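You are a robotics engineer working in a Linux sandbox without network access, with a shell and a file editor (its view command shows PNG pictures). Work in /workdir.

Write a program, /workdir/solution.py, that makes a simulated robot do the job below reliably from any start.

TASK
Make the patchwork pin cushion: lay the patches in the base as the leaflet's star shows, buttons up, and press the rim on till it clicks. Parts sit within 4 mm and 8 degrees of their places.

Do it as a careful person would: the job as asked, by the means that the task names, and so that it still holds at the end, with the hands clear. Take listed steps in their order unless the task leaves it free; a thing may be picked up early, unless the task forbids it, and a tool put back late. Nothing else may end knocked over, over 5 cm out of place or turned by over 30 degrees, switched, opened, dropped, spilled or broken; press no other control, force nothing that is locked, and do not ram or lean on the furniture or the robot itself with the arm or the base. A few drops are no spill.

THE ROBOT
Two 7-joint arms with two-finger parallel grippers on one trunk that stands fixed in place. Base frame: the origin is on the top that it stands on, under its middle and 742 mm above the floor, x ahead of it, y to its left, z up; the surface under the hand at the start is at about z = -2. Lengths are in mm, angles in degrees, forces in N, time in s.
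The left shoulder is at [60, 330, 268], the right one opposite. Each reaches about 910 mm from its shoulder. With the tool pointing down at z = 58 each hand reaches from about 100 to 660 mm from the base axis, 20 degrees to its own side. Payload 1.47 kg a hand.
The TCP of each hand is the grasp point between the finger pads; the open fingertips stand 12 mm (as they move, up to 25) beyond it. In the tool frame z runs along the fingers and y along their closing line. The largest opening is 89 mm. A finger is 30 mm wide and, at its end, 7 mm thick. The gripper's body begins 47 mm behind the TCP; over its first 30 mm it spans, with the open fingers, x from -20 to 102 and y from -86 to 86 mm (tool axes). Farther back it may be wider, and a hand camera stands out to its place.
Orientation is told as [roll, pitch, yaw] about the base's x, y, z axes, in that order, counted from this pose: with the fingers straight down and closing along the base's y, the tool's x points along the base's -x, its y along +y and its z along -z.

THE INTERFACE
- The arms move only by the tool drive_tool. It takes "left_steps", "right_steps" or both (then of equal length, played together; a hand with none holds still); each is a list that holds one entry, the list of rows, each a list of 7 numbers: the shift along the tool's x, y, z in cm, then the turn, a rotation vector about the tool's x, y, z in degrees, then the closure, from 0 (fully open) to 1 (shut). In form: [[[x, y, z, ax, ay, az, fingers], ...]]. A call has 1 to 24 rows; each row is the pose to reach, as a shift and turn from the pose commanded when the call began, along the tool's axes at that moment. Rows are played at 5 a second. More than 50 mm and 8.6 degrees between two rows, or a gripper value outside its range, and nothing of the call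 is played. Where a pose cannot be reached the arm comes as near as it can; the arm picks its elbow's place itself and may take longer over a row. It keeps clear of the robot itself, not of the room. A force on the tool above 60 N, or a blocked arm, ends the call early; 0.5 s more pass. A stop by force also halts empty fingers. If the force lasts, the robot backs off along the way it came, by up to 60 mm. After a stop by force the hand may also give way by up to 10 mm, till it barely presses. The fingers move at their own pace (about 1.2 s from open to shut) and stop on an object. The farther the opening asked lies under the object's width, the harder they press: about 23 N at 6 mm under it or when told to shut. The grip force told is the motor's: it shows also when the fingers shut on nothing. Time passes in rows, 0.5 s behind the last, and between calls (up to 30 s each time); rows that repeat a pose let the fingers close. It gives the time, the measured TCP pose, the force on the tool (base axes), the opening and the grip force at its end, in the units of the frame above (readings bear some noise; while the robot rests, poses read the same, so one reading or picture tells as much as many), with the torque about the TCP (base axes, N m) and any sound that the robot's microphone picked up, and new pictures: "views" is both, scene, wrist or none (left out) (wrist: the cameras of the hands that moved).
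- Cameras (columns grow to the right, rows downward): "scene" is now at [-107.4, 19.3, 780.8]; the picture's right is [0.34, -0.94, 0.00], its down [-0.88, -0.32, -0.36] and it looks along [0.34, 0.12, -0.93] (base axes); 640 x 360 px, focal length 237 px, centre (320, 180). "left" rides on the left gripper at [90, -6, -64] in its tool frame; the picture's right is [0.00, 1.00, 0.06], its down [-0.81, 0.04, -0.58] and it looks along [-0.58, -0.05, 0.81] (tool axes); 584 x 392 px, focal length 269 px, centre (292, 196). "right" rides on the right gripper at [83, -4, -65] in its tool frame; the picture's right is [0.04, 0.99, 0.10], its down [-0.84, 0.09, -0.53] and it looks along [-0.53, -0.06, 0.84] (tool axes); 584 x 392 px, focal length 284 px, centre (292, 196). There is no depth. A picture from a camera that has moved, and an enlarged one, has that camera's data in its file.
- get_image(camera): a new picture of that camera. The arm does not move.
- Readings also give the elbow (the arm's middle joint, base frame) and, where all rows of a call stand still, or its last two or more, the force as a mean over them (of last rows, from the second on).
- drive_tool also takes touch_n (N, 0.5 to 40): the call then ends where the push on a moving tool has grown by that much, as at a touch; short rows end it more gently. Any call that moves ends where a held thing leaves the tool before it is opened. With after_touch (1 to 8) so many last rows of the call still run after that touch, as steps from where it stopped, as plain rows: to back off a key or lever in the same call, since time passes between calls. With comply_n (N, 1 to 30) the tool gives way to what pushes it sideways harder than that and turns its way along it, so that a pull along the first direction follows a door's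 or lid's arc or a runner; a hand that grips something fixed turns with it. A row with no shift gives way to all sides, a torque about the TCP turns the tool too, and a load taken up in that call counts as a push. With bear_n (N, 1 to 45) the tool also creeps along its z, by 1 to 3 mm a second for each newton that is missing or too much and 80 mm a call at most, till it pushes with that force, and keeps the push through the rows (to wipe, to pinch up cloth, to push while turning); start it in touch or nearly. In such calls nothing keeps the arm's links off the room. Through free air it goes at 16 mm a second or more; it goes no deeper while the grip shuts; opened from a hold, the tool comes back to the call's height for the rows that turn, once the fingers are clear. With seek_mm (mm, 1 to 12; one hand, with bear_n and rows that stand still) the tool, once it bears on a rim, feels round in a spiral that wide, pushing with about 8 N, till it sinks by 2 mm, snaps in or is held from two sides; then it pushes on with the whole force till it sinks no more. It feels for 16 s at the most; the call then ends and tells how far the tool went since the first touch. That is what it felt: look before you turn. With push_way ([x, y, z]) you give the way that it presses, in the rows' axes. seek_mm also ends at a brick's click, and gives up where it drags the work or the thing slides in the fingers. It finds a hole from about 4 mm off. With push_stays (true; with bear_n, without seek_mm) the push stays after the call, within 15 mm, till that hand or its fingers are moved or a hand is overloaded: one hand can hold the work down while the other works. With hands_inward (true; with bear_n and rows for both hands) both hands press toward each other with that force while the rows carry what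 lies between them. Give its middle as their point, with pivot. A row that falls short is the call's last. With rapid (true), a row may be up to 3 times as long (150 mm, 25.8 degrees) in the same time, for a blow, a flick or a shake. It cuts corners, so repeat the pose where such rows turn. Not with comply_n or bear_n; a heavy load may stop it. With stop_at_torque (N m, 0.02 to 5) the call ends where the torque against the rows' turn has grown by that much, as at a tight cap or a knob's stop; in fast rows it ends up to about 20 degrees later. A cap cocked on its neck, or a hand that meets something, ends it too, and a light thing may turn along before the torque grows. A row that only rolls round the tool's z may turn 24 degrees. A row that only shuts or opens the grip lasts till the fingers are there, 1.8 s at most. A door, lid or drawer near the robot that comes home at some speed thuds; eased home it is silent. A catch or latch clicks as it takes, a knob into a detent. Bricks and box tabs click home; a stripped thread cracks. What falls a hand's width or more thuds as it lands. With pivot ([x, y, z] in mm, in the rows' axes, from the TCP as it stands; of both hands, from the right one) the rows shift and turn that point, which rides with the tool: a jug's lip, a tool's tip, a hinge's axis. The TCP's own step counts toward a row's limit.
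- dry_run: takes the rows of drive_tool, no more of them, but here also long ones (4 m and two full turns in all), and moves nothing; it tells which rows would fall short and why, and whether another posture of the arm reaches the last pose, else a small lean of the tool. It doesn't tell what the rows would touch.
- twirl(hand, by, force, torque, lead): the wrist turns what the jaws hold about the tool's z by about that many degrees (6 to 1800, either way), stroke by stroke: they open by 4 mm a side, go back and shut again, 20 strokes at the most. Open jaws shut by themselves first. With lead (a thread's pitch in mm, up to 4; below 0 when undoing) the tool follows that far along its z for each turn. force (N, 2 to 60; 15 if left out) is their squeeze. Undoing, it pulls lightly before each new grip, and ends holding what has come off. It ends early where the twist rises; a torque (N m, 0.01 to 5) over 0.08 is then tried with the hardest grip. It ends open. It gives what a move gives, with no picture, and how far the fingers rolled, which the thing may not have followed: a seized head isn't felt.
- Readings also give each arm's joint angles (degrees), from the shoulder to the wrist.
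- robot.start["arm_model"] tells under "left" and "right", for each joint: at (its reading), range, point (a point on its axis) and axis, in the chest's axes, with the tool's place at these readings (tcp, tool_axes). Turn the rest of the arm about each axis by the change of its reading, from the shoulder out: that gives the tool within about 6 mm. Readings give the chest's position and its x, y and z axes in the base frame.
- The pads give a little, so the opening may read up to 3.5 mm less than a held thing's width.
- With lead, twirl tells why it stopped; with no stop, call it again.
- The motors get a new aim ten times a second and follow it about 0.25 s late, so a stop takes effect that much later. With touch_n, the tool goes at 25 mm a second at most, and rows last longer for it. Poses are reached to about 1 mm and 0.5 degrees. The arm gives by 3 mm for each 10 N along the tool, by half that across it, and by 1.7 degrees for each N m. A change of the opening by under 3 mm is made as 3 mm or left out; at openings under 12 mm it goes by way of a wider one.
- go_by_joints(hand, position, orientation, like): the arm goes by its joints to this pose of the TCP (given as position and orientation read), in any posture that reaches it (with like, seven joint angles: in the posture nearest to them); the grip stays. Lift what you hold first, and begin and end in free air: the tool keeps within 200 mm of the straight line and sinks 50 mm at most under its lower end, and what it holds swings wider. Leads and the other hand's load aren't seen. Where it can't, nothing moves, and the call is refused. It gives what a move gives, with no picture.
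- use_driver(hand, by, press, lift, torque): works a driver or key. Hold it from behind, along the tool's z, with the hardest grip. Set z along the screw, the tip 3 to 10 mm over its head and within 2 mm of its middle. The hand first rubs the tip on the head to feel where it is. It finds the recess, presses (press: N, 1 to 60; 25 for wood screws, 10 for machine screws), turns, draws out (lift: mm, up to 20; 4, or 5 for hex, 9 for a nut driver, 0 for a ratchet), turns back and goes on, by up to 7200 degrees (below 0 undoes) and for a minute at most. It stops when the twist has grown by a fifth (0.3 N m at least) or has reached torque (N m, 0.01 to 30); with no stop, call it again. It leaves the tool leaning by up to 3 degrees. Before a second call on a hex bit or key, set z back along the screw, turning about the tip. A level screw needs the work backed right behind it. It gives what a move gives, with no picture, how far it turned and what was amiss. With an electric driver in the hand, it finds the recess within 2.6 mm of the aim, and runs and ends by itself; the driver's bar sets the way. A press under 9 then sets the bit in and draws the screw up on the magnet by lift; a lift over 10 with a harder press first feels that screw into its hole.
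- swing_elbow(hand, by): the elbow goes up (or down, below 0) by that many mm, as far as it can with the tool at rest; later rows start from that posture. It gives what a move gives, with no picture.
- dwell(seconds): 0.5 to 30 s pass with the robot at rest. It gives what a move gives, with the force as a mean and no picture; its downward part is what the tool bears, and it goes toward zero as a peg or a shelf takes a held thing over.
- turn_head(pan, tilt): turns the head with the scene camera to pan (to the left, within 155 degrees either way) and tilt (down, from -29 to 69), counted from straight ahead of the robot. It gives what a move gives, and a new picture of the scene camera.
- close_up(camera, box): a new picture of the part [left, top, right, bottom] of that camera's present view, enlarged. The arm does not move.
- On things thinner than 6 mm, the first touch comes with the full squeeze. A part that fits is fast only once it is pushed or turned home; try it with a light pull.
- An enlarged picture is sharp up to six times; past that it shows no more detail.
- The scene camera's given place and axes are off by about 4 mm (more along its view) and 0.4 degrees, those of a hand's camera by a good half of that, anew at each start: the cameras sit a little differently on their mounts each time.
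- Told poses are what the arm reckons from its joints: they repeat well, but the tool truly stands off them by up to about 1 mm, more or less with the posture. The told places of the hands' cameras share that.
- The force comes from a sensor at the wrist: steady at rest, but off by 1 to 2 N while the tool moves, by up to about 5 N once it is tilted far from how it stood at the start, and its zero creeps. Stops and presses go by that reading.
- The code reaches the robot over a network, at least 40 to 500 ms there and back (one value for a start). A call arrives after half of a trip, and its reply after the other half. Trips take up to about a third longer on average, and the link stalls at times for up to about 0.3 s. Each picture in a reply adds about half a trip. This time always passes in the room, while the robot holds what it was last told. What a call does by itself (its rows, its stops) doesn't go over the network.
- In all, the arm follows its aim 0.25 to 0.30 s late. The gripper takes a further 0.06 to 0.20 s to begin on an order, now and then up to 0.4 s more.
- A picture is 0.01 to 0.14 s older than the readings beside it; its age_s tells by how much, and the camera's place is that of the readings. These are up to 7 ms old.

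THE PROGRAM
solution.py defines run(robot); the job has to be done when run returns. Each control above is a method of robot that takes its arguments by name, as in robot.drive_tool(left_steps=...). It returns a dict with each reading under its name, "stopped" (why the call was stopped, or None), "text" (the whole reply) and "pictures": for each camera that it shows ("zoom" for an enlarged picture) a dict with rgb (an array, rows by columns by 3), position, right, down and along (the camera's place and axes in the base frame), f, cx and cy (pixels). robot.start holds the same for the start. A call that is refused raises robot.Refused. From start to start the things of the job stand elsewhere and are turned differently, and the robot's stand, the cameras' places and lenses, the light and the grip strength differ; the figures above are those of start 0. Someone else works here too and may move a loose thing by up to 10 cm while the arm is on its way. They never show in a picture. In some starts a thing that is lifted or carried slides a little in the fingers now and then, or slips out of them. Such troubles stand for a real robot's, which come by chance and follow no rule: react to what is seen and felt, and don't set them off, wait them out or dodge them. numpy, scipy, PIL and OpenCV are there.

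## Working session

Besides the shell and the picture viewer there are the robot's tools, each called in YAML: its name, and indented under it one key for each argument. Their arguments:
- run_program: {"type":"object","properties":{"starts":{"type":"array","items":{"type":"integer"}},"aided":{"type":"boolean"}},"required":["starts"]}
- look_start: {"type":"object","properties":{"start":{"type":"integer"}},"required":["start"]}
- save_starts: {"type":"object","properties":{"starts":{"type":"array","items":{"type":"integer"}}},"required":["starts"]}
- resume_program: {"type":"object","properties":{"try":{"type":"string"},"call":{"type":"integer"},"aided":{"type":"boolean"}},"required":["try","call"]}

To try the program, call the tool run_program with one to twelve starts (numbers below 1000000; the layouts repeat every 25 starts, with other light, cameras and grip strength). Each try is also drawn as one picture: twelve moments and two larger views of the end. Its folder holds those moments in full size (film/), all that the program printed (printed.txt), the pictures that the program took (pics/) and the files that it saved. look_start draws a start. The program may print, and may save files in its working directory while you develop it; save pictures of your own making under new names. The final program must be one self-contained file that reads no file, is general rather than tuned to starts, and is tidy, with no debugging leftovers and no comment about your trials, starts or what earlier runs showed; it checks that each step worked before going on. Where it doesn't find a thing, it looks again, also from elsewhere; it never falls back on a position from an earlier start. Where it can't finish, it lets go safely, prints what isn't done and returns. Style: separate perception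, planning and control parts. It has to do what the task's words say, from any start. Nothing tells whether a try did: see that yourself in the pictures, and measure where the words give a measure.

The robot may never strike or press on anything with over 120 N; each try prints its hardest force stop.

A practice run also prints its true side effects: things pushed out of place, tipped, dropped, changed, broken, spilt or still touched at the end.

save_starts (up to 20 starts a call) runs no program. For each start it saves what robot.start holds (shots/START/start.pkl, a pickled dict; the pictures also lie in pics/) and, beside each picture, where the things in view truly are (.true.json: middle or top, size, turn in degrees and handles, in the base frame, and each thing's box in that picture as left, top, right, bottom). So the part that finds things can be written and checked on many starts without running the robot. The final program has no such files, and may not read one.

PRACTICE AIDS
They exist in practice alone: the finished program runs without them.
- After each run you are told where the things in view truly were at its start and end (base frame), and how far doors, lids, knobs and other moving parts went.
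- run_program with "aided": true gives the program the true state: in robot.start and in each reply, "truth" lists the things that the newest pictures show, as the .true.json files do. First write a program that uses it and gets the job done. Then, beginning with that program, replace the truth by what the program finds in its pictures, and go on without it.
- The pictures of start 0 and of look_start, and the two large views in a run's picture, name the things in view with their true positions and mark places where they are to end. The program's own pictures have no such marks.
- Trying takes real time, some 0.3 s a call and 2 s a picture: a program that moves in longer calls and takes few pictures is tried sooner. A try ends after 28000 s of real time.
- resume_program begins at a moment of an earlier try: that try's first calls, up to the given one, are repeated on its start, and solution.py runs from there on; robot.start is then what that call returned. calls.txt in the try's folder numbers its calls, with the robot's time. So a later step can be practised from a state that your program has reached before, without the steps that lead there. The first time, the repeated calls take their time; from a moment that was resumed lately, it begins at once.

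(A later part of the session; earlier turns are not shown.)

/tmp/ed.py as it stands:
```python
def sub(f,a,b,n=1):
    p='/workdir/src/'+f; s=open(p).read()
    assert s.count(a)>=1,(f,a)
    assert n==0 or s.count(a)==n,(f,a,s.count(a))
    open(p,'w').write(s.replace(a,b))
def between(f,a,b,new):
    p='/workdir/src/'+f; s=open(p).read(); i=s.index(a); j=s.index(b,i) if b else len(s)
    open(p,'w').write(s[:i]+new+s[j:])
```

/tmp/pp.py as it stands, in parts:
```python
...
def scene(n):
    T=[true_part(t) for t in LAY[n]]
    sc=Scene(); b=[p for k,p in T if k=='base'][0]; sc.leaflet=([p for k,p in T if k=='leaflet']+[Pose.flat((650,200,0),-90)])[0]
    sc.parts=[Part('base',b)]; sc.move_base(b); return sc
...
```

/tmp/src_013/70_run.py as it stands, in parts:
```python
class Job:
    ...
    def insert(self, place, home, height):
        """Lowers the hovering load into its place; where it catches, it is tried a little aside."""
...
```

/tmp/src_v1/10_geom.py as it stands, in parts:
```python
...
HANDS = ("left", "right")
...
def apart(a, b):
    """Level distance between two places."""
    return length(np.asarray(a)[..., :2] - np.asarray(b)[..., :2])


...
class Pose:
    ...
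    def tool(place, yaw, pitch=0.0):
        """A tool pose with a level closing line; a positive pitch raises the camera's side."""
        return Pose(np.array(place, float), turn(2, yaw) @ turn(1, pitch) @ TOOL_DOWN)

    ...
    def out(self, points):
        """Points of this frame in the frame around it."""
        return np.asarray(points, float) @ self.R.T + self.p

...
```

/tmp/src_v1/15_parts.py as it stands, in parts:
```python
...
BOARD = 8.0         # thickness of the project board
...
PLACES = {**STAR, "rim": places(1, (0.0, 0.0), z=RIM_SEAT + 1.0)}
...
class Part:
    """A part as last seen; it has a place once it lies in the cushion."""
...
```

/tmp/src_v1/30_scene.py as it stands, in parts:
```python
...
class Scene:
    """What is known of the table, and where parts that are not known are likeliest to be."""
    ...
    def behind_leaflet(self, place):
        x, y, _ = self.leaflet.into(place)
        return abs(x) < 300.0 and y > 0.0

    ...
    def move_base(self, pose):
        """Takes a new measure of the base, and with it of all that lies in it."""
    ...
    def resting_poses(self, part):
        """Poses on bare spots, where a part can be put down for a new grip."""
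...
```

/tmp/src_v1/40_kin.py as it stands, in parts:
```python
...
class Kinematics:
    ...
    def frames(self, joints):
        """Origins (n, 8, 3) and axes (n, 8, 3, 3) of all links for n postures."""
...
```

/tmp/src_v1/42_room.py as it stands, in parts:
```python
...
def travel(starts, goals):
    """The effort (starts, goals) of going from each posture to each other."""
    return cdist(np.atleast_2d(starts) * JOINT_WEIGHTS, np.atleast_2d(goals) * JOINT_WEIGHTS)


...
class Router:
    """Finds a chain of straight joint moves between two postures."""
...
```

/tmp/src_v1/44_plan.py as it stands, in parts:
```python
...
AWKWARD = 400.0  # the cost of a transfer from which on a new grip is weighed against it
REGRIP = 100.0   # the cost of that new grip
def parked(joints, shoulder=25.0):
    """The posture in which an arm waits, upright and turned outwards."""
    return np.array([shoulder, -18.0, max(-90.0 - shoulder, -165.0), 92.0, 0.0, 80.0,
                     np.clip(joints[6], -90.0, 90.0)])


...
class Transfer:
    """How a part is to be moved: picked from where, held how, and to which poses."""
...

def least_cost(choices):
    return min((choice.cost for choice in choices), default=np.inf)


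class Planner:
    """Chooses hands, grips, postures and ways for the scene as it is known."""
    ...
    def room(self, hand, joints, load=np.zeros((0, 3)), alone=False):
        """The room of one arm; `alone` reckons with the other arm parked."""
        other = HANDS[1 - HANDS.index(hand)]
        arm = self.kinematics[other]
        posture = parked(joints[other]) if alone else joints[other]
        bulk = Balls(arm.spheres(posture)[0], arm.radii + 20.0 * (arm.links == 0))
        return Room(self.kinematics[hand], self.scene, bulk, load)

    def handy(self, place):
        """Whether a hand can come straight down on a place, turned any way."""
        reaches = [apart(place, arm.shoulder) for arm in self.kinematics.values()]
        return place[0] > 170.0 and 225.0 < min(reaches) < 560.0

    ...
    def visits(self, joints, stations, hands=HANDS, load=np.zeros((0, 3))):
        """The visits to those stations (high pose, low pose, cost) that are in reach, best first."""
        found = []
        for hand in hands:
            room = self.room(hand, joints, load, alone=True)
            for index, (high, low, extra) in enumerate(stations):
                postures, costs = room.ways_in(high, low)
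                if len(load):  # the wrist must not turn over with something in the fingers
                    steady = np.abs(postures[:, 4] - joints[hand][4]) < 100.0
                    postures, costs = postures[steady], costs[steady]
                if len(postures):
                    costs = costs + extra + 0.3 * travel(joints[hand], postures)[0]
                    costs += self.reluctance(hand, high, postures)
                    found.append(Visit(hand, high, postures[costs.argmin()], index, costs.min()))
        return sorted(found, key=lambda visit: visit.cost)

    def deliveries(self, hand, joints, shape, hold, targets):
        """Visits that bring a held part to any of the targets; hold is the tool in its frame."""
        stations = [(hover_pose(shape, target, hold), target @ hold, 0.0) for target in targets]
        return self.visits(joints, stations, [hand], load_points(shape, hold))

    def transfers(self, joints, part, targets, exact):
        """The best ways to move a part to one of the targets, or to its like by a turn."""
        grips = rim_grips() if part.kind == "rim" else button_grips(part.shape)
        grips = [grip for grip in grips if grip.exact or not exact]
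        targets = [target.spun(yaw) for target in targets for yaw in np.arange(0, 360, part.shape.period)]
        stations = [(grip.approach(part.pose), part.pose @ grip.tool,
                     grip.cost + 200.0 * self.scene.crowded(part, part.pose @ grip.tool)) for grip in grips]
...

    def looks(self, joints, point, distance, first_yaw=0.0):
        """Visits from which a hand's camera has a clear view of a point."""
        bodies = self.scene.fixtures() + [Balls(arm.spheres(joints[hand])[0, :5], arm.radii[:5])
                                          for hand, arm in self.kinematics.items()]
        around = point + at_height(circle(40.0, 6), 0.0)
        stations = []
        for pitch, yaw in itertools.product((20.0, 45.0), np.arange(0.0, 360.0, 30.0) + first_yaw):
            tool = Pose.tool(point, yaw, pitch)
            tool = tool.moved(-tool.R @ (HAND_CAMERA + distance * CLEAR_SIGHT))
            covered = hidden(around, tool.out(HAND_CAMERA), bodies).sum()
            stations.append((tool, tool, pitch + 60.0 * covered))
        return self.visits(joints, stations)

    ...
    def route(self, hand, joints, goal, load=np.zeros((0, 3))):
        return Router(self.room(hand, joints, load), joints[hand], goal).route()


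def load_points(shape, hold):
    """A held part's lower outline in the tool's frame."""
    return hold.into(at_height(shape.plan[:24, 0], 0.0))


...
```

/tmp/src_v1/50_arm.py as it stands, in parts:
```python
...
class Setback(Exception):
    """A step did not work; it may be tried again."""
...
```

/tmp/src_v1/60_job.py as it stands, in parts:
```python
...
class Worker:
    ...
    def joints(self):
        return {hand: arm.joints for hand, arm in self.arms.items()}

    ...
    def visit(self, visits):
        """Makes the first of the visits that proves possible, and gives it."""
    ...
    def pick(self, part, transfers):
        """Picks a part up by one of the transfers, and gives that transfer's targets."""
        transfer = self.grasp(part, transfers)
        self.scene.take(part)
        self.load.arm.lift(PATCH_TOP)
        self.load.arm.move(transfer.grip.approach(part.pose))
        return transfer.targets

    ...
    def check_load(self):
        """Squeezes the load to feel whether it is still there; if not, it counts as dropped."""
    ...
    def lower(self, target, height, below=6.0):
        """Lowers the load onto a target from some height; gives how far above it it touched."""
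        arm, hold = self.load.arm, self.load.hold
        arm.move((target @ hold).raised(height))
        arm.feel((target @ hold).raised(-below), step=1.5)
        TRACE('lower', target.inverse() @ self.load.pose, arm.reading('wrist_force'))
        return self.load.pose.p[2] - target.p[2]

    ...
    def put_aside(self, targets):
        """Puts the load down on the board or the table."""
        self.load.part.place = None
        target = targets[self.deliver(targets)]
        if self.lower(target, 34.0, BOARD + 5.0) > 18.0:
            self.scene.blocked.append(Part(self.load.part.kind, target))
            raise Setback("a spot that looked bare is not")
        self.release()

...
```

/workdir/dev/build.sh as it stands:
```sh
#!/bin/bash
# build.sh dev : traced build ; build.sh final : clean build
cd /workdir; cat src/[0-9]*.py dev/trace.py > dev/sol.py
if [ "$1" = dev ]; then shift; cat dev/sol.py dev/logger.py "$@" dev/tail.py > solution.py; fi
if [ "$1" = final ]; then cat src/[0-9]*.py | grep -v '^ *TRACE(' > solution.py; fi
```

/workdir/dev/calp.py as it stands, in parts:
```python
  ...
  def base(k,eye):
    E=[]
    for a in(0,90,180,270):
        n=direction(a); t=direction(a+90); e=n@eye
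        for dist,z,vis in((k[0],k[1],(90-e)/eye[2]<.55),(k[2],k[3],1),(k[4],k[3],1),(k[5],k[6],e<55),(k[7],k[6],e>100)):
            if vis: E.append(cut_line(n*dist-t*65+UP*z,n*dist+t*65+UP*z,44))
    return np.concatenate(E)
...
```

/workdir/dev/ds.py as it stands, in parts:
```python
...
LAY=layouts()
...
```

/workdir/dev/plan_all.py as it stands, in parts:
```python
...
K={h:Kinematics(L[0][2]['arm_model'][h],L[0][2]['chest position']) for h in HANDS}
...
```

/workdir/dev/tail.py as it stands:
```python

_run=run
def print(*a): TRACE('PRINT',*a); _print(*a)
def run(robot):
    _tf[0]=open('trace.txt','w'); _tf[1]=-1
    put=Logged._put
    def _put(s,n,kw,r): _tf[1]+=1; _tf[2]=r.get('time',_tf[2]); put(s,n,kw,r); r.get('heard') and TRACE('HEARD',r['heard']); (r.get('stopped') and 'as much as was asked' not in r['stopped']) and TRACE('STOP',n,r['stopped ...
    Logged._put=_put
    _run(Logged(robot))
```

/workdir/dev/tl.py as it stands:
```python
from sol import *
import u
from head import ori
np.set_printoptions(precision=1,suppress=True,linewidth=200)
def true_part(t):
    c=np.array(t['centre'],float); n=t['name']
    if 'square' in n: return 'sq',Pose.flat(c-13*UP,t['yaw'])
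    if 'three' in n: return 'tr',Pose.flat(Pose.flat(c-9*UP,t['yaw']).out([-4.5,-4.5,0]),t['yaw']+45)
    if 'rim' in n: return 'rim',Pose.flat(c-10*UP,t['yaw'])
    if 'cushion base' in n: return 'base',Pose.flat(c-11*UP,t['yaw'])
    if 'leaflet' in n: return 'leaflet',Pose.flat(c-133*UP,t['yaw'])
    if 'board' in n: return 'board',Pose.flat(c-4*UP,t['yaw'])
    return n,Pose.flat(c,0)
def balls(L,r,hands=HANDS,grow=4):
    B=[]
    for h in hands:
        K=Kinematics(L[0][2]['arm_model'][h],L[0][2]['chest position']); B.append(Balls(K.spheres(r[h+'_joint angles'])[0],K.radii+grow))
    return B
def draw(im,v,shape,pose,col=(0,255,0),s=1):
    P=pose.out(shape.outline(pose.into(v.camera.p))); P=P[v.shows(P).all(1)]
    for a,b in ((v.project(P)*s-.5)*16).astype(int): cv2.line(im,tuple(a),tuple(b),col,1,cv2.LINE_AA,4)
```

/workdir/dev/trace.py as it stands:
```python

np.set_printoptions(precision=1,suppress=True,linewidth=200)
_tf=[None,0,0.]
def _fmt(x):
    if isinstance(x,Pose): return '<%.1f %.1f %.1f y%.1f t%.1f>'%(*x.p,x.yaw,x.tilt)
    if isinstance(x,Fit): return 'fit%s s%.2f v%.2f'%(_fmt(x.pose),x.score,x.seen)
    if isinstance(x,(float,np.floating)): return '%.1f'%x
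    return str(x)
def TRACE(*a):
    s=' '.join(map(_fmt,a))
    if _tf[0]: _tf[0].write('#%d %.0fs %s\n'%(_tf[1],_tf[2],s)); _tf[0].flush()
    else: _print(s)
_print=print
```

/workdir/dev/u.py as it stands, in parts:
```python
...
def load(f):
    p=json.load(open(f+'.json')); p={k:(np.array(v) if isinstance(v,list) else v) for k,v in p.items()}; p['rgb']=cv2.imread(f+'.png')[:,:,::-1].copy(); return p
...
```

```bash
cd /workdir && grep -h -B1 "gripped" runs/0{39,40,42}_*/trace.txt | grep -v '^--' | paste - - | awk '$4=="touch"{printf "p%.0f o%.1f f%.0f\n",$7,$11,$12}' | sort | uniq -c | tr -s ' ' | tr '\n' ';'; echo; grep -h -B1 "gripped" runs/040_start103/trace.txt | head -24
```

```text
 1 p0 o10.6 f4; 1 p0 o10.9 f3; 1 p0 o10.9 f4; 1 p0 o11.2 f3; 1 p0 o11.5 f0; 2 p0 o11.5 f1; 2 p0 o11.6 f1; 2 p0 o11.8 f0; 3 p0 o11.8 f1; 1 p0 o11.8 f2; 7 p0 o11.9 f0; 10 p0 o11.9 f1; 9 p0 o12.0 f0; 9 p0 o12.0 f1; 3 p0 o12.0 f2; 4 p0 o12.1 f0; 8 p0 o12.1 f1; 17 p0 o12.2 f0; 17 p0 o12.2 f1; 8 p0 o12.3 f0; 5 p0 o12.3 f1; 14 p0 o12.4 f0; 9 p0 o12.4 f1; 16 p0 o12.5 f0; 8 p0 o12.5 f1; 3 p0 o12.6 f0; 3 p0 o12.6 f1; 1 p0 o13.1 f11; 1 p0 o13.1 f12; 1 p0 o13.1 f14; 1 p0 o13.1 f17; 1 p0 o13.1 f24; 1 p0 o13.2 f12; 2 p0 o13.2 f15; 2 p0 o13.2 f16; 2 p0 o13.2 f19; 4 p0 o13.3 f16; 2 p0 o13.3 f17; 3 p0 o13.3 f18; 1 p0 o13.3 f19; 2 p0 o13.3 f24; 1 p0 o13.3 f25; 1 p0 o13.3 f26; 1 p0 o13.4 f19; 1 p0 o13.4 f20; 3 p0 o13.4 f28; 1 p0 o13.5 f18; 1 p0 o13.5 f19; 1 p0 o13.5 f28; 3 p0 o13.6 f15; 3 p0 o13.6 f16; 7 p0 o13.6 f17; 3 p0 o13.6 f18; 1 p0 o13.6 f19; 2 p0 o13.6 f22; 3 p0 o13.6 f23; 2 p0 o13.6 f28; 1 p0 o13.7 f12; 2 p0 o13.7 f13; 1 p0 o13.7 f15; 3 p0 o13.7 f16; 2 p0 o13.7 f17; 6 p0 o13.7 f18; 1 p0 o13.7 f19; 4 p0 o13.7 f24; 2 p0 o13.7 f26; 1 p0 o14.0 f16; 1 p0 o14.0 f18; 1 p0 o14.0 f23; 1 p12 o10.8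 f1; 1 p12 o11.5 f1; 1 p12 o11.6 f0; 1 p12 o11.7 f1; 1 p12 o11.9 f0; 1 p12 o12.0 f0; 2 p12 o12.1 f1; 1 p12 o12.2 f0; 1 p12 o12.4 f1; 1 p12 o12.5 f0; 1 p12 o12.5 f1; 1 p12 o12.6 f0; 1 p12 o13.6 f14; 1 p12 o13.6 f16; 1 p12 o13.6 f17; 1 p12 o13.7 f17; 1 p12 o13.7 f18; 1 p12 o13.7 f24; 1 p15 o11.6 f0; 1 p15 o11.9 f0; 1 p15 o12.0 f1; 1 p15 o12.2 f0; 1 p15 o12.6 f1; 1 p15 o13.1 f12; 2 p15 o13.2 f14; 1 p15 o13.5 f13; 1 p15 o13.5 f19; 3 p15 o13.6 f17; 1 p15 o13.7 f12; 1 p15 o13.7 f14; 2 p15 o13.7 f17; 1 p15 o13.7 f18; 1 p15 o13.7 f23; 1 p15 o13.7 f24; 1 p15 o14.0 f21; 1 p15 o14.0 f23; 2 p15 o14.1 f17; 1 p30 o10.4 f4; 1 p30 o11.9 f1; 2 p30 o12.2 f0; 1 p30 o12.2 f1; 3 p30 o12.4 f0; 1 p30 o12.6 f1; 1 p30 o13.2 f19; 1 p30 o13.3 f23; 1 p30 o13.3 f24; 2 p30 o13.3 f25; 1 p30 o13.3 f28; 1 p30 o13.5 f13; 1 p30 o13.5 f14; 1 p30 o13.6 f22; 1 p30 o13.6 f23; 1 p30 o13.6 f26; 1 p30 o13.7 f17; 1 p30 o13.7 f18; 1 p30 o14.0 f21; 1 p42 o10.8 f1; 1 p42 o12.4 f0; 1 p42 o12.4 f1; 1 p42 o13.1 f24; 1 p42 o13.3 f16; 1 p42 o13.6 f16; 1 p42 o13.7 f17; 1 p42 o13.9 f21; 1 p42 o14.0 f21; 1 p52 o10.0 f3; 1 p52 o11.9 f1; 1 p52 o12.2 f2; 1 p52 o12.4 f1; 1 p52 o12.5 f1; 1 p52 o13.1 f16;
#24 52s pick touch True 0.4 0.0
#26 56s gripped 13.7 24.0 <486.5 295.4 3.6 y-0.6 t0.0>
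--
#44 82s pick touch True 0.0 0.0
#46 85s gripped 13.7 24.0 <389.6 386.3 4.0 y81.4 t0.0>
--
#68 121s pick touch True -1.3 15.0
#70 123s gripped 13.7 23.1 <289.5 396.5 4.0 y81.8 t0.0>
--
#90 154s pick touch True 1.0 12.0
#92 157s gripped 13.7 23.9 <69.3 -204.1 -5.1 y79.2 t0.0>
--
#119 196s pick touch True 1.1 0.0
#121 198s gripped 12.4 0.6 <234.2 -60.5 3.0 y-48.7 t0.0>
--
#139 224s pick touch True -0.2 0.0
#141 226s gripped 12.4 0.2 <376.6 317.0 4.2 y-45.6 t0.0>
--
#166 264s STOP drive_tool stopped in row 1 (right hand): the held thing left the tool; the commanded pose is now the measured one
#166 264s gripped 12.1 0.4 <276.5 326.6 4.3 y-47.1 t0.0>
--
#187 299s pick touch True 1.3 0.0
#189 302s gripped 12.1 0.8 <485.0 387.0 2.7 y-53.7 t0.0>
--
```

View /workdir/runs/052_start142/pics/325_right.png

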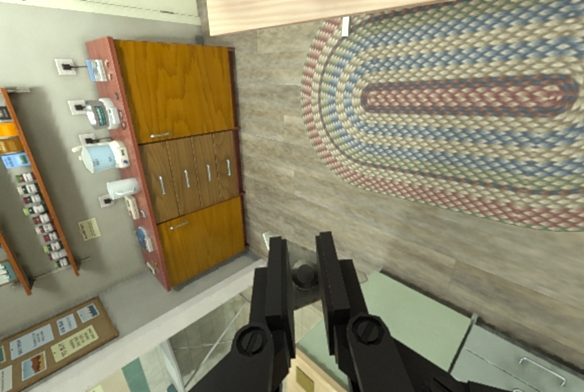

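```bash
cd /workdir && dev/build.sh && cat > dev/plan2.py <<'E'
import sys,time; sys.path.insert(0,'/workdir/dev')
from plan_all import *
def two(n):
    TT=[true_part(t) for t in LAY[n] if 'yaw' in t]; T=dict(TT); out=[]
    sc=Scene(); sc.leaflet=T['leaflet']; sc.parts=[Part('base',T['base'])]; sc.move_base(T['base'])
    sc.vacated=[Part('blue',p) for k,p in TT if k=='sq' and p.p[2]>sc.table+4][:3]
    pl=Planner(K,sc); J={h:parked(np.zeros(7)) for h in HANDS}
    for k,p in TT:
        if k not in('sq','tr','rim'): continue
        part=Part({'sq':'blue','tr':'cream','rim':'rim'}[k],p); sc.leaflet_doubt=10.
        homes=[sc.base@x.home for x in PLACES[part.kind]]
        a=pl.transfers(J,part,homes,True); b=[]
        if least_cost(a)>AWKWARD and k!='rim':
            if sc.behind_leaflet(p.p): sc.leaflet_doubt=0.
            b=pl.transfers(J,part,[q for q in sc.resting_poses(part) if pl.handy(q.p)],False)
        re=least_cost(b)+REGRIP<least_cost(a); ts=b if re else a; o=[]; bad=False
        for i,t in enumerate(ts[:N]):
            h=t.pick.hand; J2={**J,h:t.pick.posture}
            e=pl.deliveries(h,J2,part.shape,t.grip.tool,t.targets)[0]; r=pl.route(h,J2,e.posture,load_points(part.shape,t.grip.tool))
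            if r is None: o.append('none'); bad=True; continue
            Q=[t.pick.posture]+r; P=np.concatenate([K[h].frames(np.linspace(x,y,20))[0][:,7] for x,y in zip(Q,Q[1:])])
            bb=P[:,0].min()<-60 or abs(P[:,1]).max()>560 or P[:,2].max()>300
            bad|=bb
            o.append('%s p%d c%d n%d x%d..%d y%d..%d z%d'%(h[0],round(180-t.grip.tool.tilt),t.cost,len(r),P[:,0].min(),P[:,0].max(),P[:,1].min(),P[:,1].max(),P[:,2].max()))
            if not bad: break
        if bad or not ts: out.append(f'{n} {k} {p.p[:2]} {"R"*int(re)} '+' | '.join(o))
    return out
N=3
if __name__=='__main__':
    for o in Pool(2).imap(two,[int(a) for a in sys.argv[1:]] or range(25)):
        for l in o: print(l,flush=True)
E
time python3 dev/plan2.py
```

```text
3 tr [ -42. -215.]  r p30 c340 n4 x-84..336 y-206..130 z225 | r p30 c362 n4 x-84..335 y-217..131 z222 | r p30 c497 n6 x-230..567 y-735..129 z393
17 tr [   1. -228.] R r p52 c602 n7 x-407..669 y-901..337 z478 | r p42 c630 n7 x-355..527 y-761..257 z374 | r p42 c638 n3 x-64..379 y-213..262 z326
19 tr [ 173. -566.]  r p12 c201 n1 x188..408 y-565..-146 z176 | r p15 c254 n2 x153..347 y-567..-154 z174 | r p15 c259 n2 x154..348 y-572..-155 z168
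24 tr [762. 121.] R r p52 c414 n4 x423..799 y-22..255 z368
real	1m45.134s
user	3m19.150s
sys	0m1.783s
```

```bash
cd /workdir && cat > /tmp/e.py <<'E'
import sys; sys.path.insert(0,'/workdir/dev')
from ed import *
between('44_plan.py','''        found = []
        for pick in self.visits(joints, stations):''','    def looks(','''        found = []
        for pick in self.visits(joints, stations):
            bar = least_cost(found) if len(found) >= 3 else np.inf
            if pick.cost + 30.0 > bar:
                break
            grip, then = grips[pick.index], {**joints, pick.hand: pick.posture}
            for end in self.deliveries(pick.hand, then, part.shape, grip.tool, targets)[:1]:
                cost = pick.cost + end.cost + 2.0 * max(0.0, travel(pick.posture, end.posture)[0, 0] - 110.0)
                if cost < bar:
                    cost += self.excursion(then, end, load_points(part.shape, grip.tool))
                    found.append(Transfer(pick, grip, targets, cost))
        return sorted(found, key=lambda transfer: transfer.cost)

    def excursion(self, joints, visit, load):
        """How far a load must swing out and up on its way: what slips should land on the table."""
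        start = joints[visit.hand]
        router = Router(self.room(visit.hand, joints, load, alone=True), start, visit.posture)
        postures = router.route()
        if postures is None:
            return 1e3
        trace = np.concatenate([router.trace(a, b) for a, b in zip([start] + postures, postures)])
        out = apart(trace[:, None], np.linspace(trace[0], trace[-1], 30)).min(axis=1).max()
        return max(0.0, out - 120.0) + 0.5 * max(0.0, trace[:, 2].max() - 280.0)

''')
sub('60_job.py','''        if self.lower(target, 34.0, BOARD + 5.0) > 18.0:
            self.scene.blocked.append(Part(self.load.part.kind, target))
            raise Setback("a spot that looked bare is not")
''','''        height = self.lower(target, 34.0, BOARD + 5.0)
        if height > 18.0:
            self.scene.blocked.append(Part(self.load.part.kind, target))
            raise Setback("a spot that looked bare is not")
        if height < -BOARD:
            self.check_load()
''')
E
python3 /tmp/e.py && dev/build.sh && time python3 dev/plan2.py
```

```text
3 tr [ -42. -215.]  r p30 c340 n4 x-84..336 y-206..130 z225 | r p30 c1072 n6 x-230..567 y-735..129 z393 | r p0 c1207 n5 x-273..610 y-732..87 z622
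17 tr [   1. -228.] R r p42 c661 n3 x-64..379 y-213..262 z326 | r p52 c709 n2 x65..404 y-155..259 z304 | r p42 c1188 n7 x-355..527 y-761..257 z374
19 tr [ 173. -566.]  r p12 c201 n1 x188..408 y-565..-146 z176 | r p15 c271 n2 x153..347 y-567..-154 z174 | r p0 c408 n3 x172..538 y-583..-146 z143
24 tr [762. 121.] R r p52 c458 n4 x423..799 y-22..255 z368
real	2m18.617s
user	4m23.937s
sys	0m2.028s
```

```bash
cd /workdir && cat > /tmp/e.py <<'E'
import sys; sys.path.insert(0,'/workdir/dev')
from ed import *
sub('44_plan.py','''            bar = least_cost(found) if len(found) >= 3 else np.inf
''','''            bar = least_cost(found) + 40.0
''')
sub('44_plan.py','''        return sorted(found, key=lambda transfer: transfer.cost)

    def excursion''','''        return [transfer for transfer in by_cost(found) if transfer.cost < least_cost(found) + 150.0]

    def excursion''')
sub('44_plan.py','return sorted(found, key=lambda visit: visit.cost)','return by_cost(found)')
sub('44_plan.py','''def least_cost(choices):''','''def by_cost(choices):
    return sorted(choices, key=lambda choice: choice.cost)


def least_cost(choices):''')
E
python3 /tmp/e.py && dev/build.sh dev && time python3 dev/plan2.py
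```

```text
3 tr [ -42. -215.]  r p30 c340 n4 x-84..336 y-206..130 z225 | r p30 c362 n4 x-84..335 y-217..131 z222
17 tr [   1. -228.] R r p42 c661 n3 x-64..379 y-213..262 z326 | r p52 c674 n2 x82..381 y-174..341 z144 | r p42 c686 n3 x56..395 y-191..302 z123
19 tr [ 173. -566.]  r p12 c201 n1 x188..408 y-565..-146 z176 | r p12 c201 n1 x187..352 y-569..-208 z139 | r p15 c201 n1 x192..350 y-565..-208 z125
24 tr [762. 121.] R r p52 c458 n4 x423..799 y-22..255 z368
real	3m58.084s
user	7m37.813s
sys	0m4.356s
```

run_program:
  starts: [142,67,92,78,74]
  aided: true

```text
start 142: the program ran to its end; ended at 635 s after 393 calls; force stops 0; side effects: none; picture: runs/053_start142/film.png
truly, at the start (base frame, mm): square patch middle [385.0, 263.0, 12.0], turned -87.0 degrees; square patch middle [188.0, 438.0, 12.0], turned -97.0 degrees; square patch middle [389.0, 348.0, 12.0], turned -88.0 degrees; square patch middle [29.0, -155.0, 4.0], turned 16.0 degrees; square patch middle [288.0, 433.0, 12.0], turned -96.0 degrees; three-cornered patch middle [181.0, 364.0, 8.0], turned -89.0 degrees; three-cornered patch middle [159.0, -25.0, 8.0], turned -91.0 degrees; three-cornered patch middle [388.0, 435.0, 8.0], turned -96.0 degrees; three-cornered patch middle [281.0, 359.0, 8.0], turned -88.0 degrees; three-cornered patch middle [183.0, 269.0, 8.0], turned 83.0 degrees; three-cornered patch middle [4.0, -233.0, 0.0], turned -102.0 degrees; three-cornered patch middle [289.0, 265.0, 8.0], turned 85.0 degrees; three-cornered patch middle [387.0, 173.0, 8.0], turned 91.0 degrees; cushion rim middle [310.0, -216.0, 9.0], turned -7.0 degrees; pin cushion leaflet middle [552.0, 144.0, 123.0], turned -90.0 degrees; brown project board middle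 [278.0, 113.0, -5.0], turned -93.0 degrees
truly, at the end (base frame, mm): square patch middle [233.0, 116.0, 22.0], turned -93.0 degrees; square patch middle [186.0, 167.0, 22.0], turned -3.0 degrees; square patch middle [279.0, 64.0, 22.0], turned 177.0 degrees; square patch middle [181.0, 70.0, 22.0], turned -93.0 degrees; square patch middle [284.0, 162.0, 22.0], turned -3.0 degrees; three-cornered patch middle [238.0, 73.0, 18.0], turned 177.0 degrees; three-cornered patch middle [276.0, 121.0, 18.0], turned -93.0 degrees; three-cornered patch middle [189.0, 113.0, 18.0], turned 87.0 degrees; three-cornered patch middle [228.0, 160.0, 18.0], turned -2.0 degrees; three-cornered patch middle [287.0, 106.0, 18.0], turned 87.0 degrees; three-cornered patch middle [180.0, 126.0, 18.0], turned -94.0 degrees; three-cornered patch middle [241.0, 170.0, 18.0], turned 177.0 degrees; three-cornered patch middle [223.0, 62.0, 18.0], turned -3.0 degrees; cushion rim middle [233.0, 116.0, 19.0], turned -3.0 degrees
The pin cushion is made.

start 67: the program ran to its end; ended at 753 s after 420 calls; force stops 0; side effects: none; picture: runs/053_start67/film.png
truly, at the start (base frame, mm): square patch middle [385.0, 263.0, 12.0], turned -87.0 degrees; square patch middle [389.0, 348.0, 12.0], turned -88.0 degrees; square patch middle [29.0, -155.0, 4.0], turned 16.0 degrees; square patch middle [288.0, 433.0, 12.0], turned -96.0 degrees; three-cornered patch middle [159.0, -25.0, 8.0], turned -91.0 degrees; three-cornered patch middle [388.0, 435.0, 8.0], turned -96.0 degrees; three-cornered patch middle [281.0, 359.0, 8.0], turned -88.0 degrees; three-cornered patch middle [183.0, 269.0, 8.0], turned 83.0 degrees; three-cornered patch middle [4.0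, -233.0, 0.0], turned -102.0 degrees; three-cornered patch middle [289.0, 265.0, 8.0], turned 85.0 degrees; three-cornered patch middle [387.0, 173.0, 8.0], turned 91.0 degrees; cushion rim middle [310.0, -216.0, 9.0], turned -7.0 degrees; pin cushion leaflet middle [552.0, 144.0, 123.0], turned -90.0 degrees; brown project board middle [278.0, 113.0, -5.0], turned -93.0 degrees; weighted cushion base middle [233.0, 116.0, 10.0], turned -93.0 degrees; teal t-shirt middle [603.0, -284.0, 19.0], its own corners (two of the hem, then the upper outer ends) [[541.0, -263.0, -8.0], [566.0, -351.0, -8.0], [595.0, -380.0, -8.0], [564.0, -200.0, -8.0]], the middle of its top edge [702.0, -310.0, -7.0], 20% lying open
truly, at the end (base frame, mm): square patch middle [234.0, 116.0, 22.0], turned -93.0 degrees; square patch middle [187.0, 167.0, 22.0], turned -3.0 degrees; square patch middle [279.0, 64.0, 22.0], turned 177.0 degrees; square patch middle [182.0, 70.0, 22.0], turned -93.0 degrees; square patch middle [285.0, 162.0, 22.0], turned -93.0 degrees; three-cornered patch middle [277.0, 120.0, 18.0], turned -93.0 degrees; three-cornered patch middle [236.0, 72.0, 18.0], turned 177.0 degrees; three-cornered patch middle [189.0, 111.0, 18.0], turned 87.0 degrees; three-cornered patch middle [229.0, 161.0, 18.0], turned -3.0 degrees; three-cornered patch middle [287.0, 106.0, 18.0], turned 87.0 degrees; three-cornered patch middle [223.0, 63.0, 18.0], turned -3.0 degrees; three-cornered patch middle [242.0, 170.0, 18.0], turned 178.0 degrees; three-cornered patch middle [180.0, 126.0, 18.0], turned -94.0 degrees; cushion rim middle [233.0, 116.0, 19.0], turned -3.0 degrees
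Setback: stopped in row 6 (right hand): the held thing left the tool; the commanded pose is now the measured one
Setback: a blue patch slipped out of the fingers
The pin cushion is made.

start 92: the program ran to its end; ended at 778 s after 425 calls; force stops 0; side effects: none; picture: runs/053_start92/film.png
truly, at the start (base frame, mm): square patch middle [385.0, 263.0, 12.0], turned -87.0 degrees; square patch middle [189.0, 438.0, 12.0], turned -97.0 degrees; square patch middle [389.0, 348.0, 12.0], turned -88.0 degrees; square patch middle [29.0, -155.0, 4.0], turned 16.0 degrees; square patch middle [288.0, 433.0, 12.0], turned -96.0 degrees; three-cornered patch middle [181.0, 364.0, 8.0], turned -89.0 degrees; three-cornered patch middle [159.0, -25.0, 8.0], turned -91.0 degrees; three-cornered patch middle [388.0, 435.0, 8.0], turned -96.0 degrees; three-cornered patch middle [281.0, 359.0, 8.0], turned -88.0 degrees; three-cornered patch middle [183.0, 269.0, 8.0], turned 83.0 degrees; three-cornered patch middle [4.0, -233.0, 0.0], turned -102.0 degrees; three-cornered patch middle [289.0, 265.0, 8.0], turned 85.0 degrees; three-cornered patch middle [388.0, 173.0, 8.0], turned 91.0 degrees; cushion rim middle [310.0, -216.0, 9.0], turned -7.0 degrees; pin cushion leaflet middle [552.0, 144.0, 123.0], turned -90.0 degrees; brown project board middle [278.0, 113.0, -5.0], turned -93.0 degrees
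truly, at the end (base frame, mm): square patch middle [233.0, 115.0, 22.0], turned -93.0 degrees; square patch middle [186.0, 167.0, 22.0], turned -3.0 degrees; square patch middle [279.0, 64.0, 22.0], turned 177.0 degrees; square patch middle [182.0, 70.0, 22.0], turned -94.0 degrees; square patch middle [284.0, 162.0, 22.0], turned -3.0 degrees; three-cornered patch middle [277.0, 121.0, 18.0], turned -93.0 degrees; three-cornered patch middle [237.0, 72.0, 18.0], turned 177.0 degrees; three-cornered patch middle [190.0, 112.0, 18.0], turned 87.0 degrees; three-cornered patch middle [227.0, 161.0, 18.0], turned -3.0 degrees; three-cornered patch middle [287.0, 106.0, 18.0], turned 87.0 degrees; three-cornered patch middle [178.0, 124.0, 18.0], turned -92.0 degrees; three-cornered patch middle [243.0, 170.0, 18.0], turned 176.0 degrees; three-cornered patch middle [222.0, 63.0, 18.0], turned -4.0 degrees; cushion rim middle [233.0, 116.0, 19.0], turned -3.0 degrees
The pin cushion is made.

start 78: the program ran to its end; ended at 723 s after 403 calls; force stops 0; side effects: none; picture: runs/053_start78/film.png
truly, at the start (base frame, mm): square patch middle [478.0, 212.0, 17.0], turned -90.0 degrees; square patch middle [290.0, 396.0, 17.0], turned -100.0 degrees; square patch middle [486.0, 296.0, 17.0], turned -91.0 degrees; square patch middle [70.0, -204.0, 9.0], turned -11.0 degrees; square patch middle [390.0, 386.0, 17.0], turned -99.0 degrees; three-cornered patch middle [279.0, 323.0, 13.0], turned -92.0 degrees; three-cornered patch middle [237.0, -65.0, 13.0], turned -94.0 degrees; three-cornered patch middle [489.0, 383.0, 13.0], turned -99.0 degrees; three-cornered patch middle [378.0, 313.0, 13.0], turned -91.0 degrees; three-cornered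 patch middle [276.0, 228.0, 13.0], turned 80.0 degrees; three-cornered patch middle [-36.0, -216.0, 5.0], turned -56.0 degrees; three-cornered patch middle [381.0, 218.0, 13.0], turned 82.0 degrees; three-cornered patch middle [475.0, 121.0, 13.0], turned 88.0 degrees; cushion rim middle [398.0, -276.0, 14.0], turned 11.0 degrees; brown project board middle [363.0, 68.0, 0.0], turned -96.0 degrees; weighted cushion base middle [318.0, 72.0, 15.0], turned -96.0 degrees
truly, at the end (base frame, mm): square patch middle [318.0, 72.0, 27.0], turned -96.0 degrees; square patch middle [274.0, 125.0, 27.0], turned -6.0 degrees; square patch middle [371.0, 116.0, 27.0], turned -96.0 degrees; square patch middle [264.0, 28.0, 27.0], turned -96.0 degrees; square patch middle [361.0, 19.0, 27.0], turned 174.0 degrees; three-cornered patch middle [314.0, 115.0, 23.0], turned -6.0 degrees; three-cornered patch middle [362.0, 74.0, 23.0], turned -96.0 degrees; three-cornered patch middle [273.0, 69.0, 23.0], turned 84.0 degrees; three-cornered patch middle [320.0, 28.0, 23.0], turned 174.0 degrees; three-cornered patch middle [370.0, 59.0, 23.0], turned 84.0 degrees; three-cornered patch middle [264.0, 83.0, 23.0], turned -95.0 degrees; three-cornered patch middle [329.0, 124.0, 23.0], turned 173.0 degrees; three-cornered patch middle [305.0, 18.0, 23.0], turned -6.0 degrees; cushion rim middle [318.0, 72.0, 24.0], turned -6.0 degrees
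Setback: stopped in row 5 (left hand): the held thing left the tool; the commanded pose is now the measured one
Setback: a blue patch slipped out of the fingers
Setback: stopped in row 1 (right hand): the held thing left the tool; the commanded pose is now the measured one
The pin cushion is made.

start 74: the program ran to its end; ended at 1033 s after 498 calls; force stops 0; side effects: none; picture: runs/053_start74/film.png
truly, at the start (base frame, mm): square patch middle [418.0, 265.0, 11.0], turned -74.0 degrees; square patch middle [403.0, 349.0, 11.0], turned -75.0 degrees; square patch middle [219.0, -169.0, 5.0], turned -7.0 degrees; three-cornered patch middle [197.0, 318.0, 7.0], turned -76.0 degrees; three-cornered patch middle [188.0, -8.0, -1.0], turned -32.0 degrees; three-cornered patch middle [382.0, 433.0, 7.0], turned -83.0 degrees; three-cornered patch middle [295.0, 335.0, 7.0], turned -75.0 degrees; three-cornered patch middle [219.0, 226.0, 7.0], turned 96.0 degrees; three-cornered patch middle [163.0, -344.0, -1.0], turned -119.0 degrees; three-cornered patch middle [324.0, 245.0, 7.0], turned 98.0 degrees; cushion rim middle [499.0, -211.0, 7.0], turned -52.0 degrees; pin cushion leaflet middle [593.0, 225.0, 123.0], turned -79.0 degrees; weighted cushion base middle [303.0, 87.0, 9.0], turned -80.0 degrees; brown project board middle [347.0, 95.0, -6.0], turned -80.0 degrees
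truly, at the end (base frame, mm): square patch middle [303.0, 87.0, 21.0], turned -80.0 degrees; square patch middle [246.0, 127.0, 21.0], turned 10.0 degrees; square patch middle [359.0, 48.0, 21.0], turned -171.0 degrees; square patch middle [263.0, 30.0, 21.0], turned 10.0 degrees; square patch middle [343.0, 142.0, 21.0], turned 10.0 degrees; three-cornered patch middle [262.0, 73.0, 17.0], turned 100.0 degrees; three-cornered patch middle [288.0, 127.0, 17.0], turned 10.0 degrees; three-cornered patch middle [317.0, 45.0, 17.0], turned -170.0 degrees; three-cornered patch middle [346.0, 101.0, 17.0], turned -80.0 degrees; three-cornered patch middle [357.0, 89.0, 17.0], turned 100.0 degrees; three-cornered patch middle [300.0, 141.0, 17.0], turned -170.0 degrees; three-cornered patch middle [305.0, 32.0, 17.0], turned 10.0 degrees; three-cornered patch middle [248.0, 85.0, 17.0], turned -81.0 degrees; cushion rim middle [303.0, 87.0, 18.0], turned -80.0 degrees
Setback: the right arm fell short
Setback: a cream patch is nowhere to be seen
Setback: a cream patch is nowhere to be seen
The pin cushion is made.
```

```bash
cd /workdir && python3 dev/ev.py 053 | grep -o 'start[0-9]*\|MAX.*' | paste - -; grep "look_out\|survey\|PRINT\|leaflet" runs/053_start74/trace.txt | cut -c1-130; grep -B4 -A3 "fell short" runs/053_start74/trace.txt | cut -c1-160; grep -c look_out runs/053_*/trace.txt runs/040_*/trace.txt| tr '\n' ' '
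```

```text
start142	MAX 2.2
start67	MAX 2.3
start74	MAX 2.5
start78	MAX 3.1
start92	MAX 3.6
#15 14s survey <594.1 232.9 -1.0 y-79.5 t0.0> ['blue', 'red', 'cream']
#19 43s look_out [260. 390.  15.] 28 ['cream']
#24 54s look_out [ 140. -360.   15.] 5 ['cream']
#36 62s survey <594.1 232.9 -1.1 y-79.5 t0.0> ['cream']
#112 235s PRINT Setback: the right arm fell short
#220 431s look_out [  50. -300.   15.] 9 ['cream']
#223 437s look_out [110. 300.  15.] 10 ['cream']
#250 486s look_out [470. 270.  15.] 30 ['cream']
#252 492s look_out [80.  0. 15.] 30 ['cream']
#274 531s look_out [  50. -390.   15.] 3 ['cream']
#279 542s look_out [440. 390.  15.] 26 ['cream']
#320 634s look_out [500.  60.  15.] 35 ['cream']
#325 645s look_out [560. 480.  15.] 10 ['cream']
#328 651s look_out [710. 330.  15.] 1 ['cream']
#340 659s survey <594.6 233.0 -1.4 y-79.5 t0.0> ['cream']
#340 659s PRINT Setback: a cream patch is nowhere to be seen
#343 687s look_out [500. 180.  15.] 31 ['cream']
#345 694s look_out [-10.   0.  15.] 12 ['cream']
#348 698s look_out [ 20. 300.  15.] 11 ['cream']
#362 709s survey <594.6 233.0 -1.4 y-79.5 t0.0> ['cream']
#362 709s PRINT Setback: a cream patch is nowhere to be seen
#365 737s look_out [740.  30.  15.] 4 []
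#370 749s leaflet <594.6 233.0 -1.4 y-79.5 t0.0> fit<576.9 221.7 -9.3 y-80.1 t0.0> s0.72 v0.81
#498 1033s PRINT The pin cushion is made.
#108 224s laid blue fit<342.4 142.2 8.6 y99.3 t0.0> s0.59 v0.73 <0.9 -0.6 -0.0 y-1.0 t0.0> 100
#110 229s levels fit<188.3 391.0 -9.4 y3.0 t0.0> s0.39 v1.00 fit<187.4 392.5 -1.4 y6.2 t0.0> s0.64 v1.00
#110 229s plainly fit<187.4 392.5 -1.4 y6.2 t0.0> s0.64 v1.00 fit<187.4 392.5 -2.5 y6.2 t0.8> s0.67 v1.00
#110 229s inspect blue <188.7 393.2 3.0 y5.5 t0.0> fit<187.4 392.5 -1.4 y6.2 t0.0> s0.64 v1.00
#112 235s PRINT Setback: the right arm fell short
#116 240s levels fit<187.5 392.3 -9.4 y9.4 t0.0> s0.41 v1.00 fit<187.5 392.3 -1.4 y6.3 t0.0> s0.64 v1.00
#116 240s plainly fit<187.5 392.3 -1.4 y6.3 t0.0> s0.64 v1.00 fit<187.5 392.3 -2.6 y6.2 t0.1> s0.66 v1.00
#116 240s inspect blue <187.4 392.5 -1.4 y6.2 t0.0> fit<187.5 392.3 -1.4 y6.3 t0.0> s0.64 v1.00
runs/053_start142/trace.txt:2 runs/053_start67/trace.txt:2 runs/053_start74/trace.txt:15 runs/053_start78/trace.txt:1 runs/053_start92/trace.txt:3 runs/040_start103/trace.txt:0 runs/040_start104/trace.txt:0 runs/040_start105/trace.txt:1 runs/040_start107/trace.txt:0 runs/040_start112/trace.txt:0 runs/040_start113/trace.txt:0 runs/040_start114/trace.txt:0 runs/040_start124/trace.txt:16 
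```

```bash
cd /workdir && dev/build.sh final && python3 /tmp/unused.py | grep -v defaults; python3 -c "import solution" && cp solution.py dev/final_v2.py; grep -n "TRACE\|open(\|pickle\|truth" solution.py
```

```text
unused []
sightings ['merit']
sweep ['self']
close_in ['self']
2315 Counter({0: 415, 20: 265, 30: 245, 60: 224, 70: 197, 90: 191, 40: 191, 50: 185, 80: 183, 10: 157, 100: 61, 110: 1})
```

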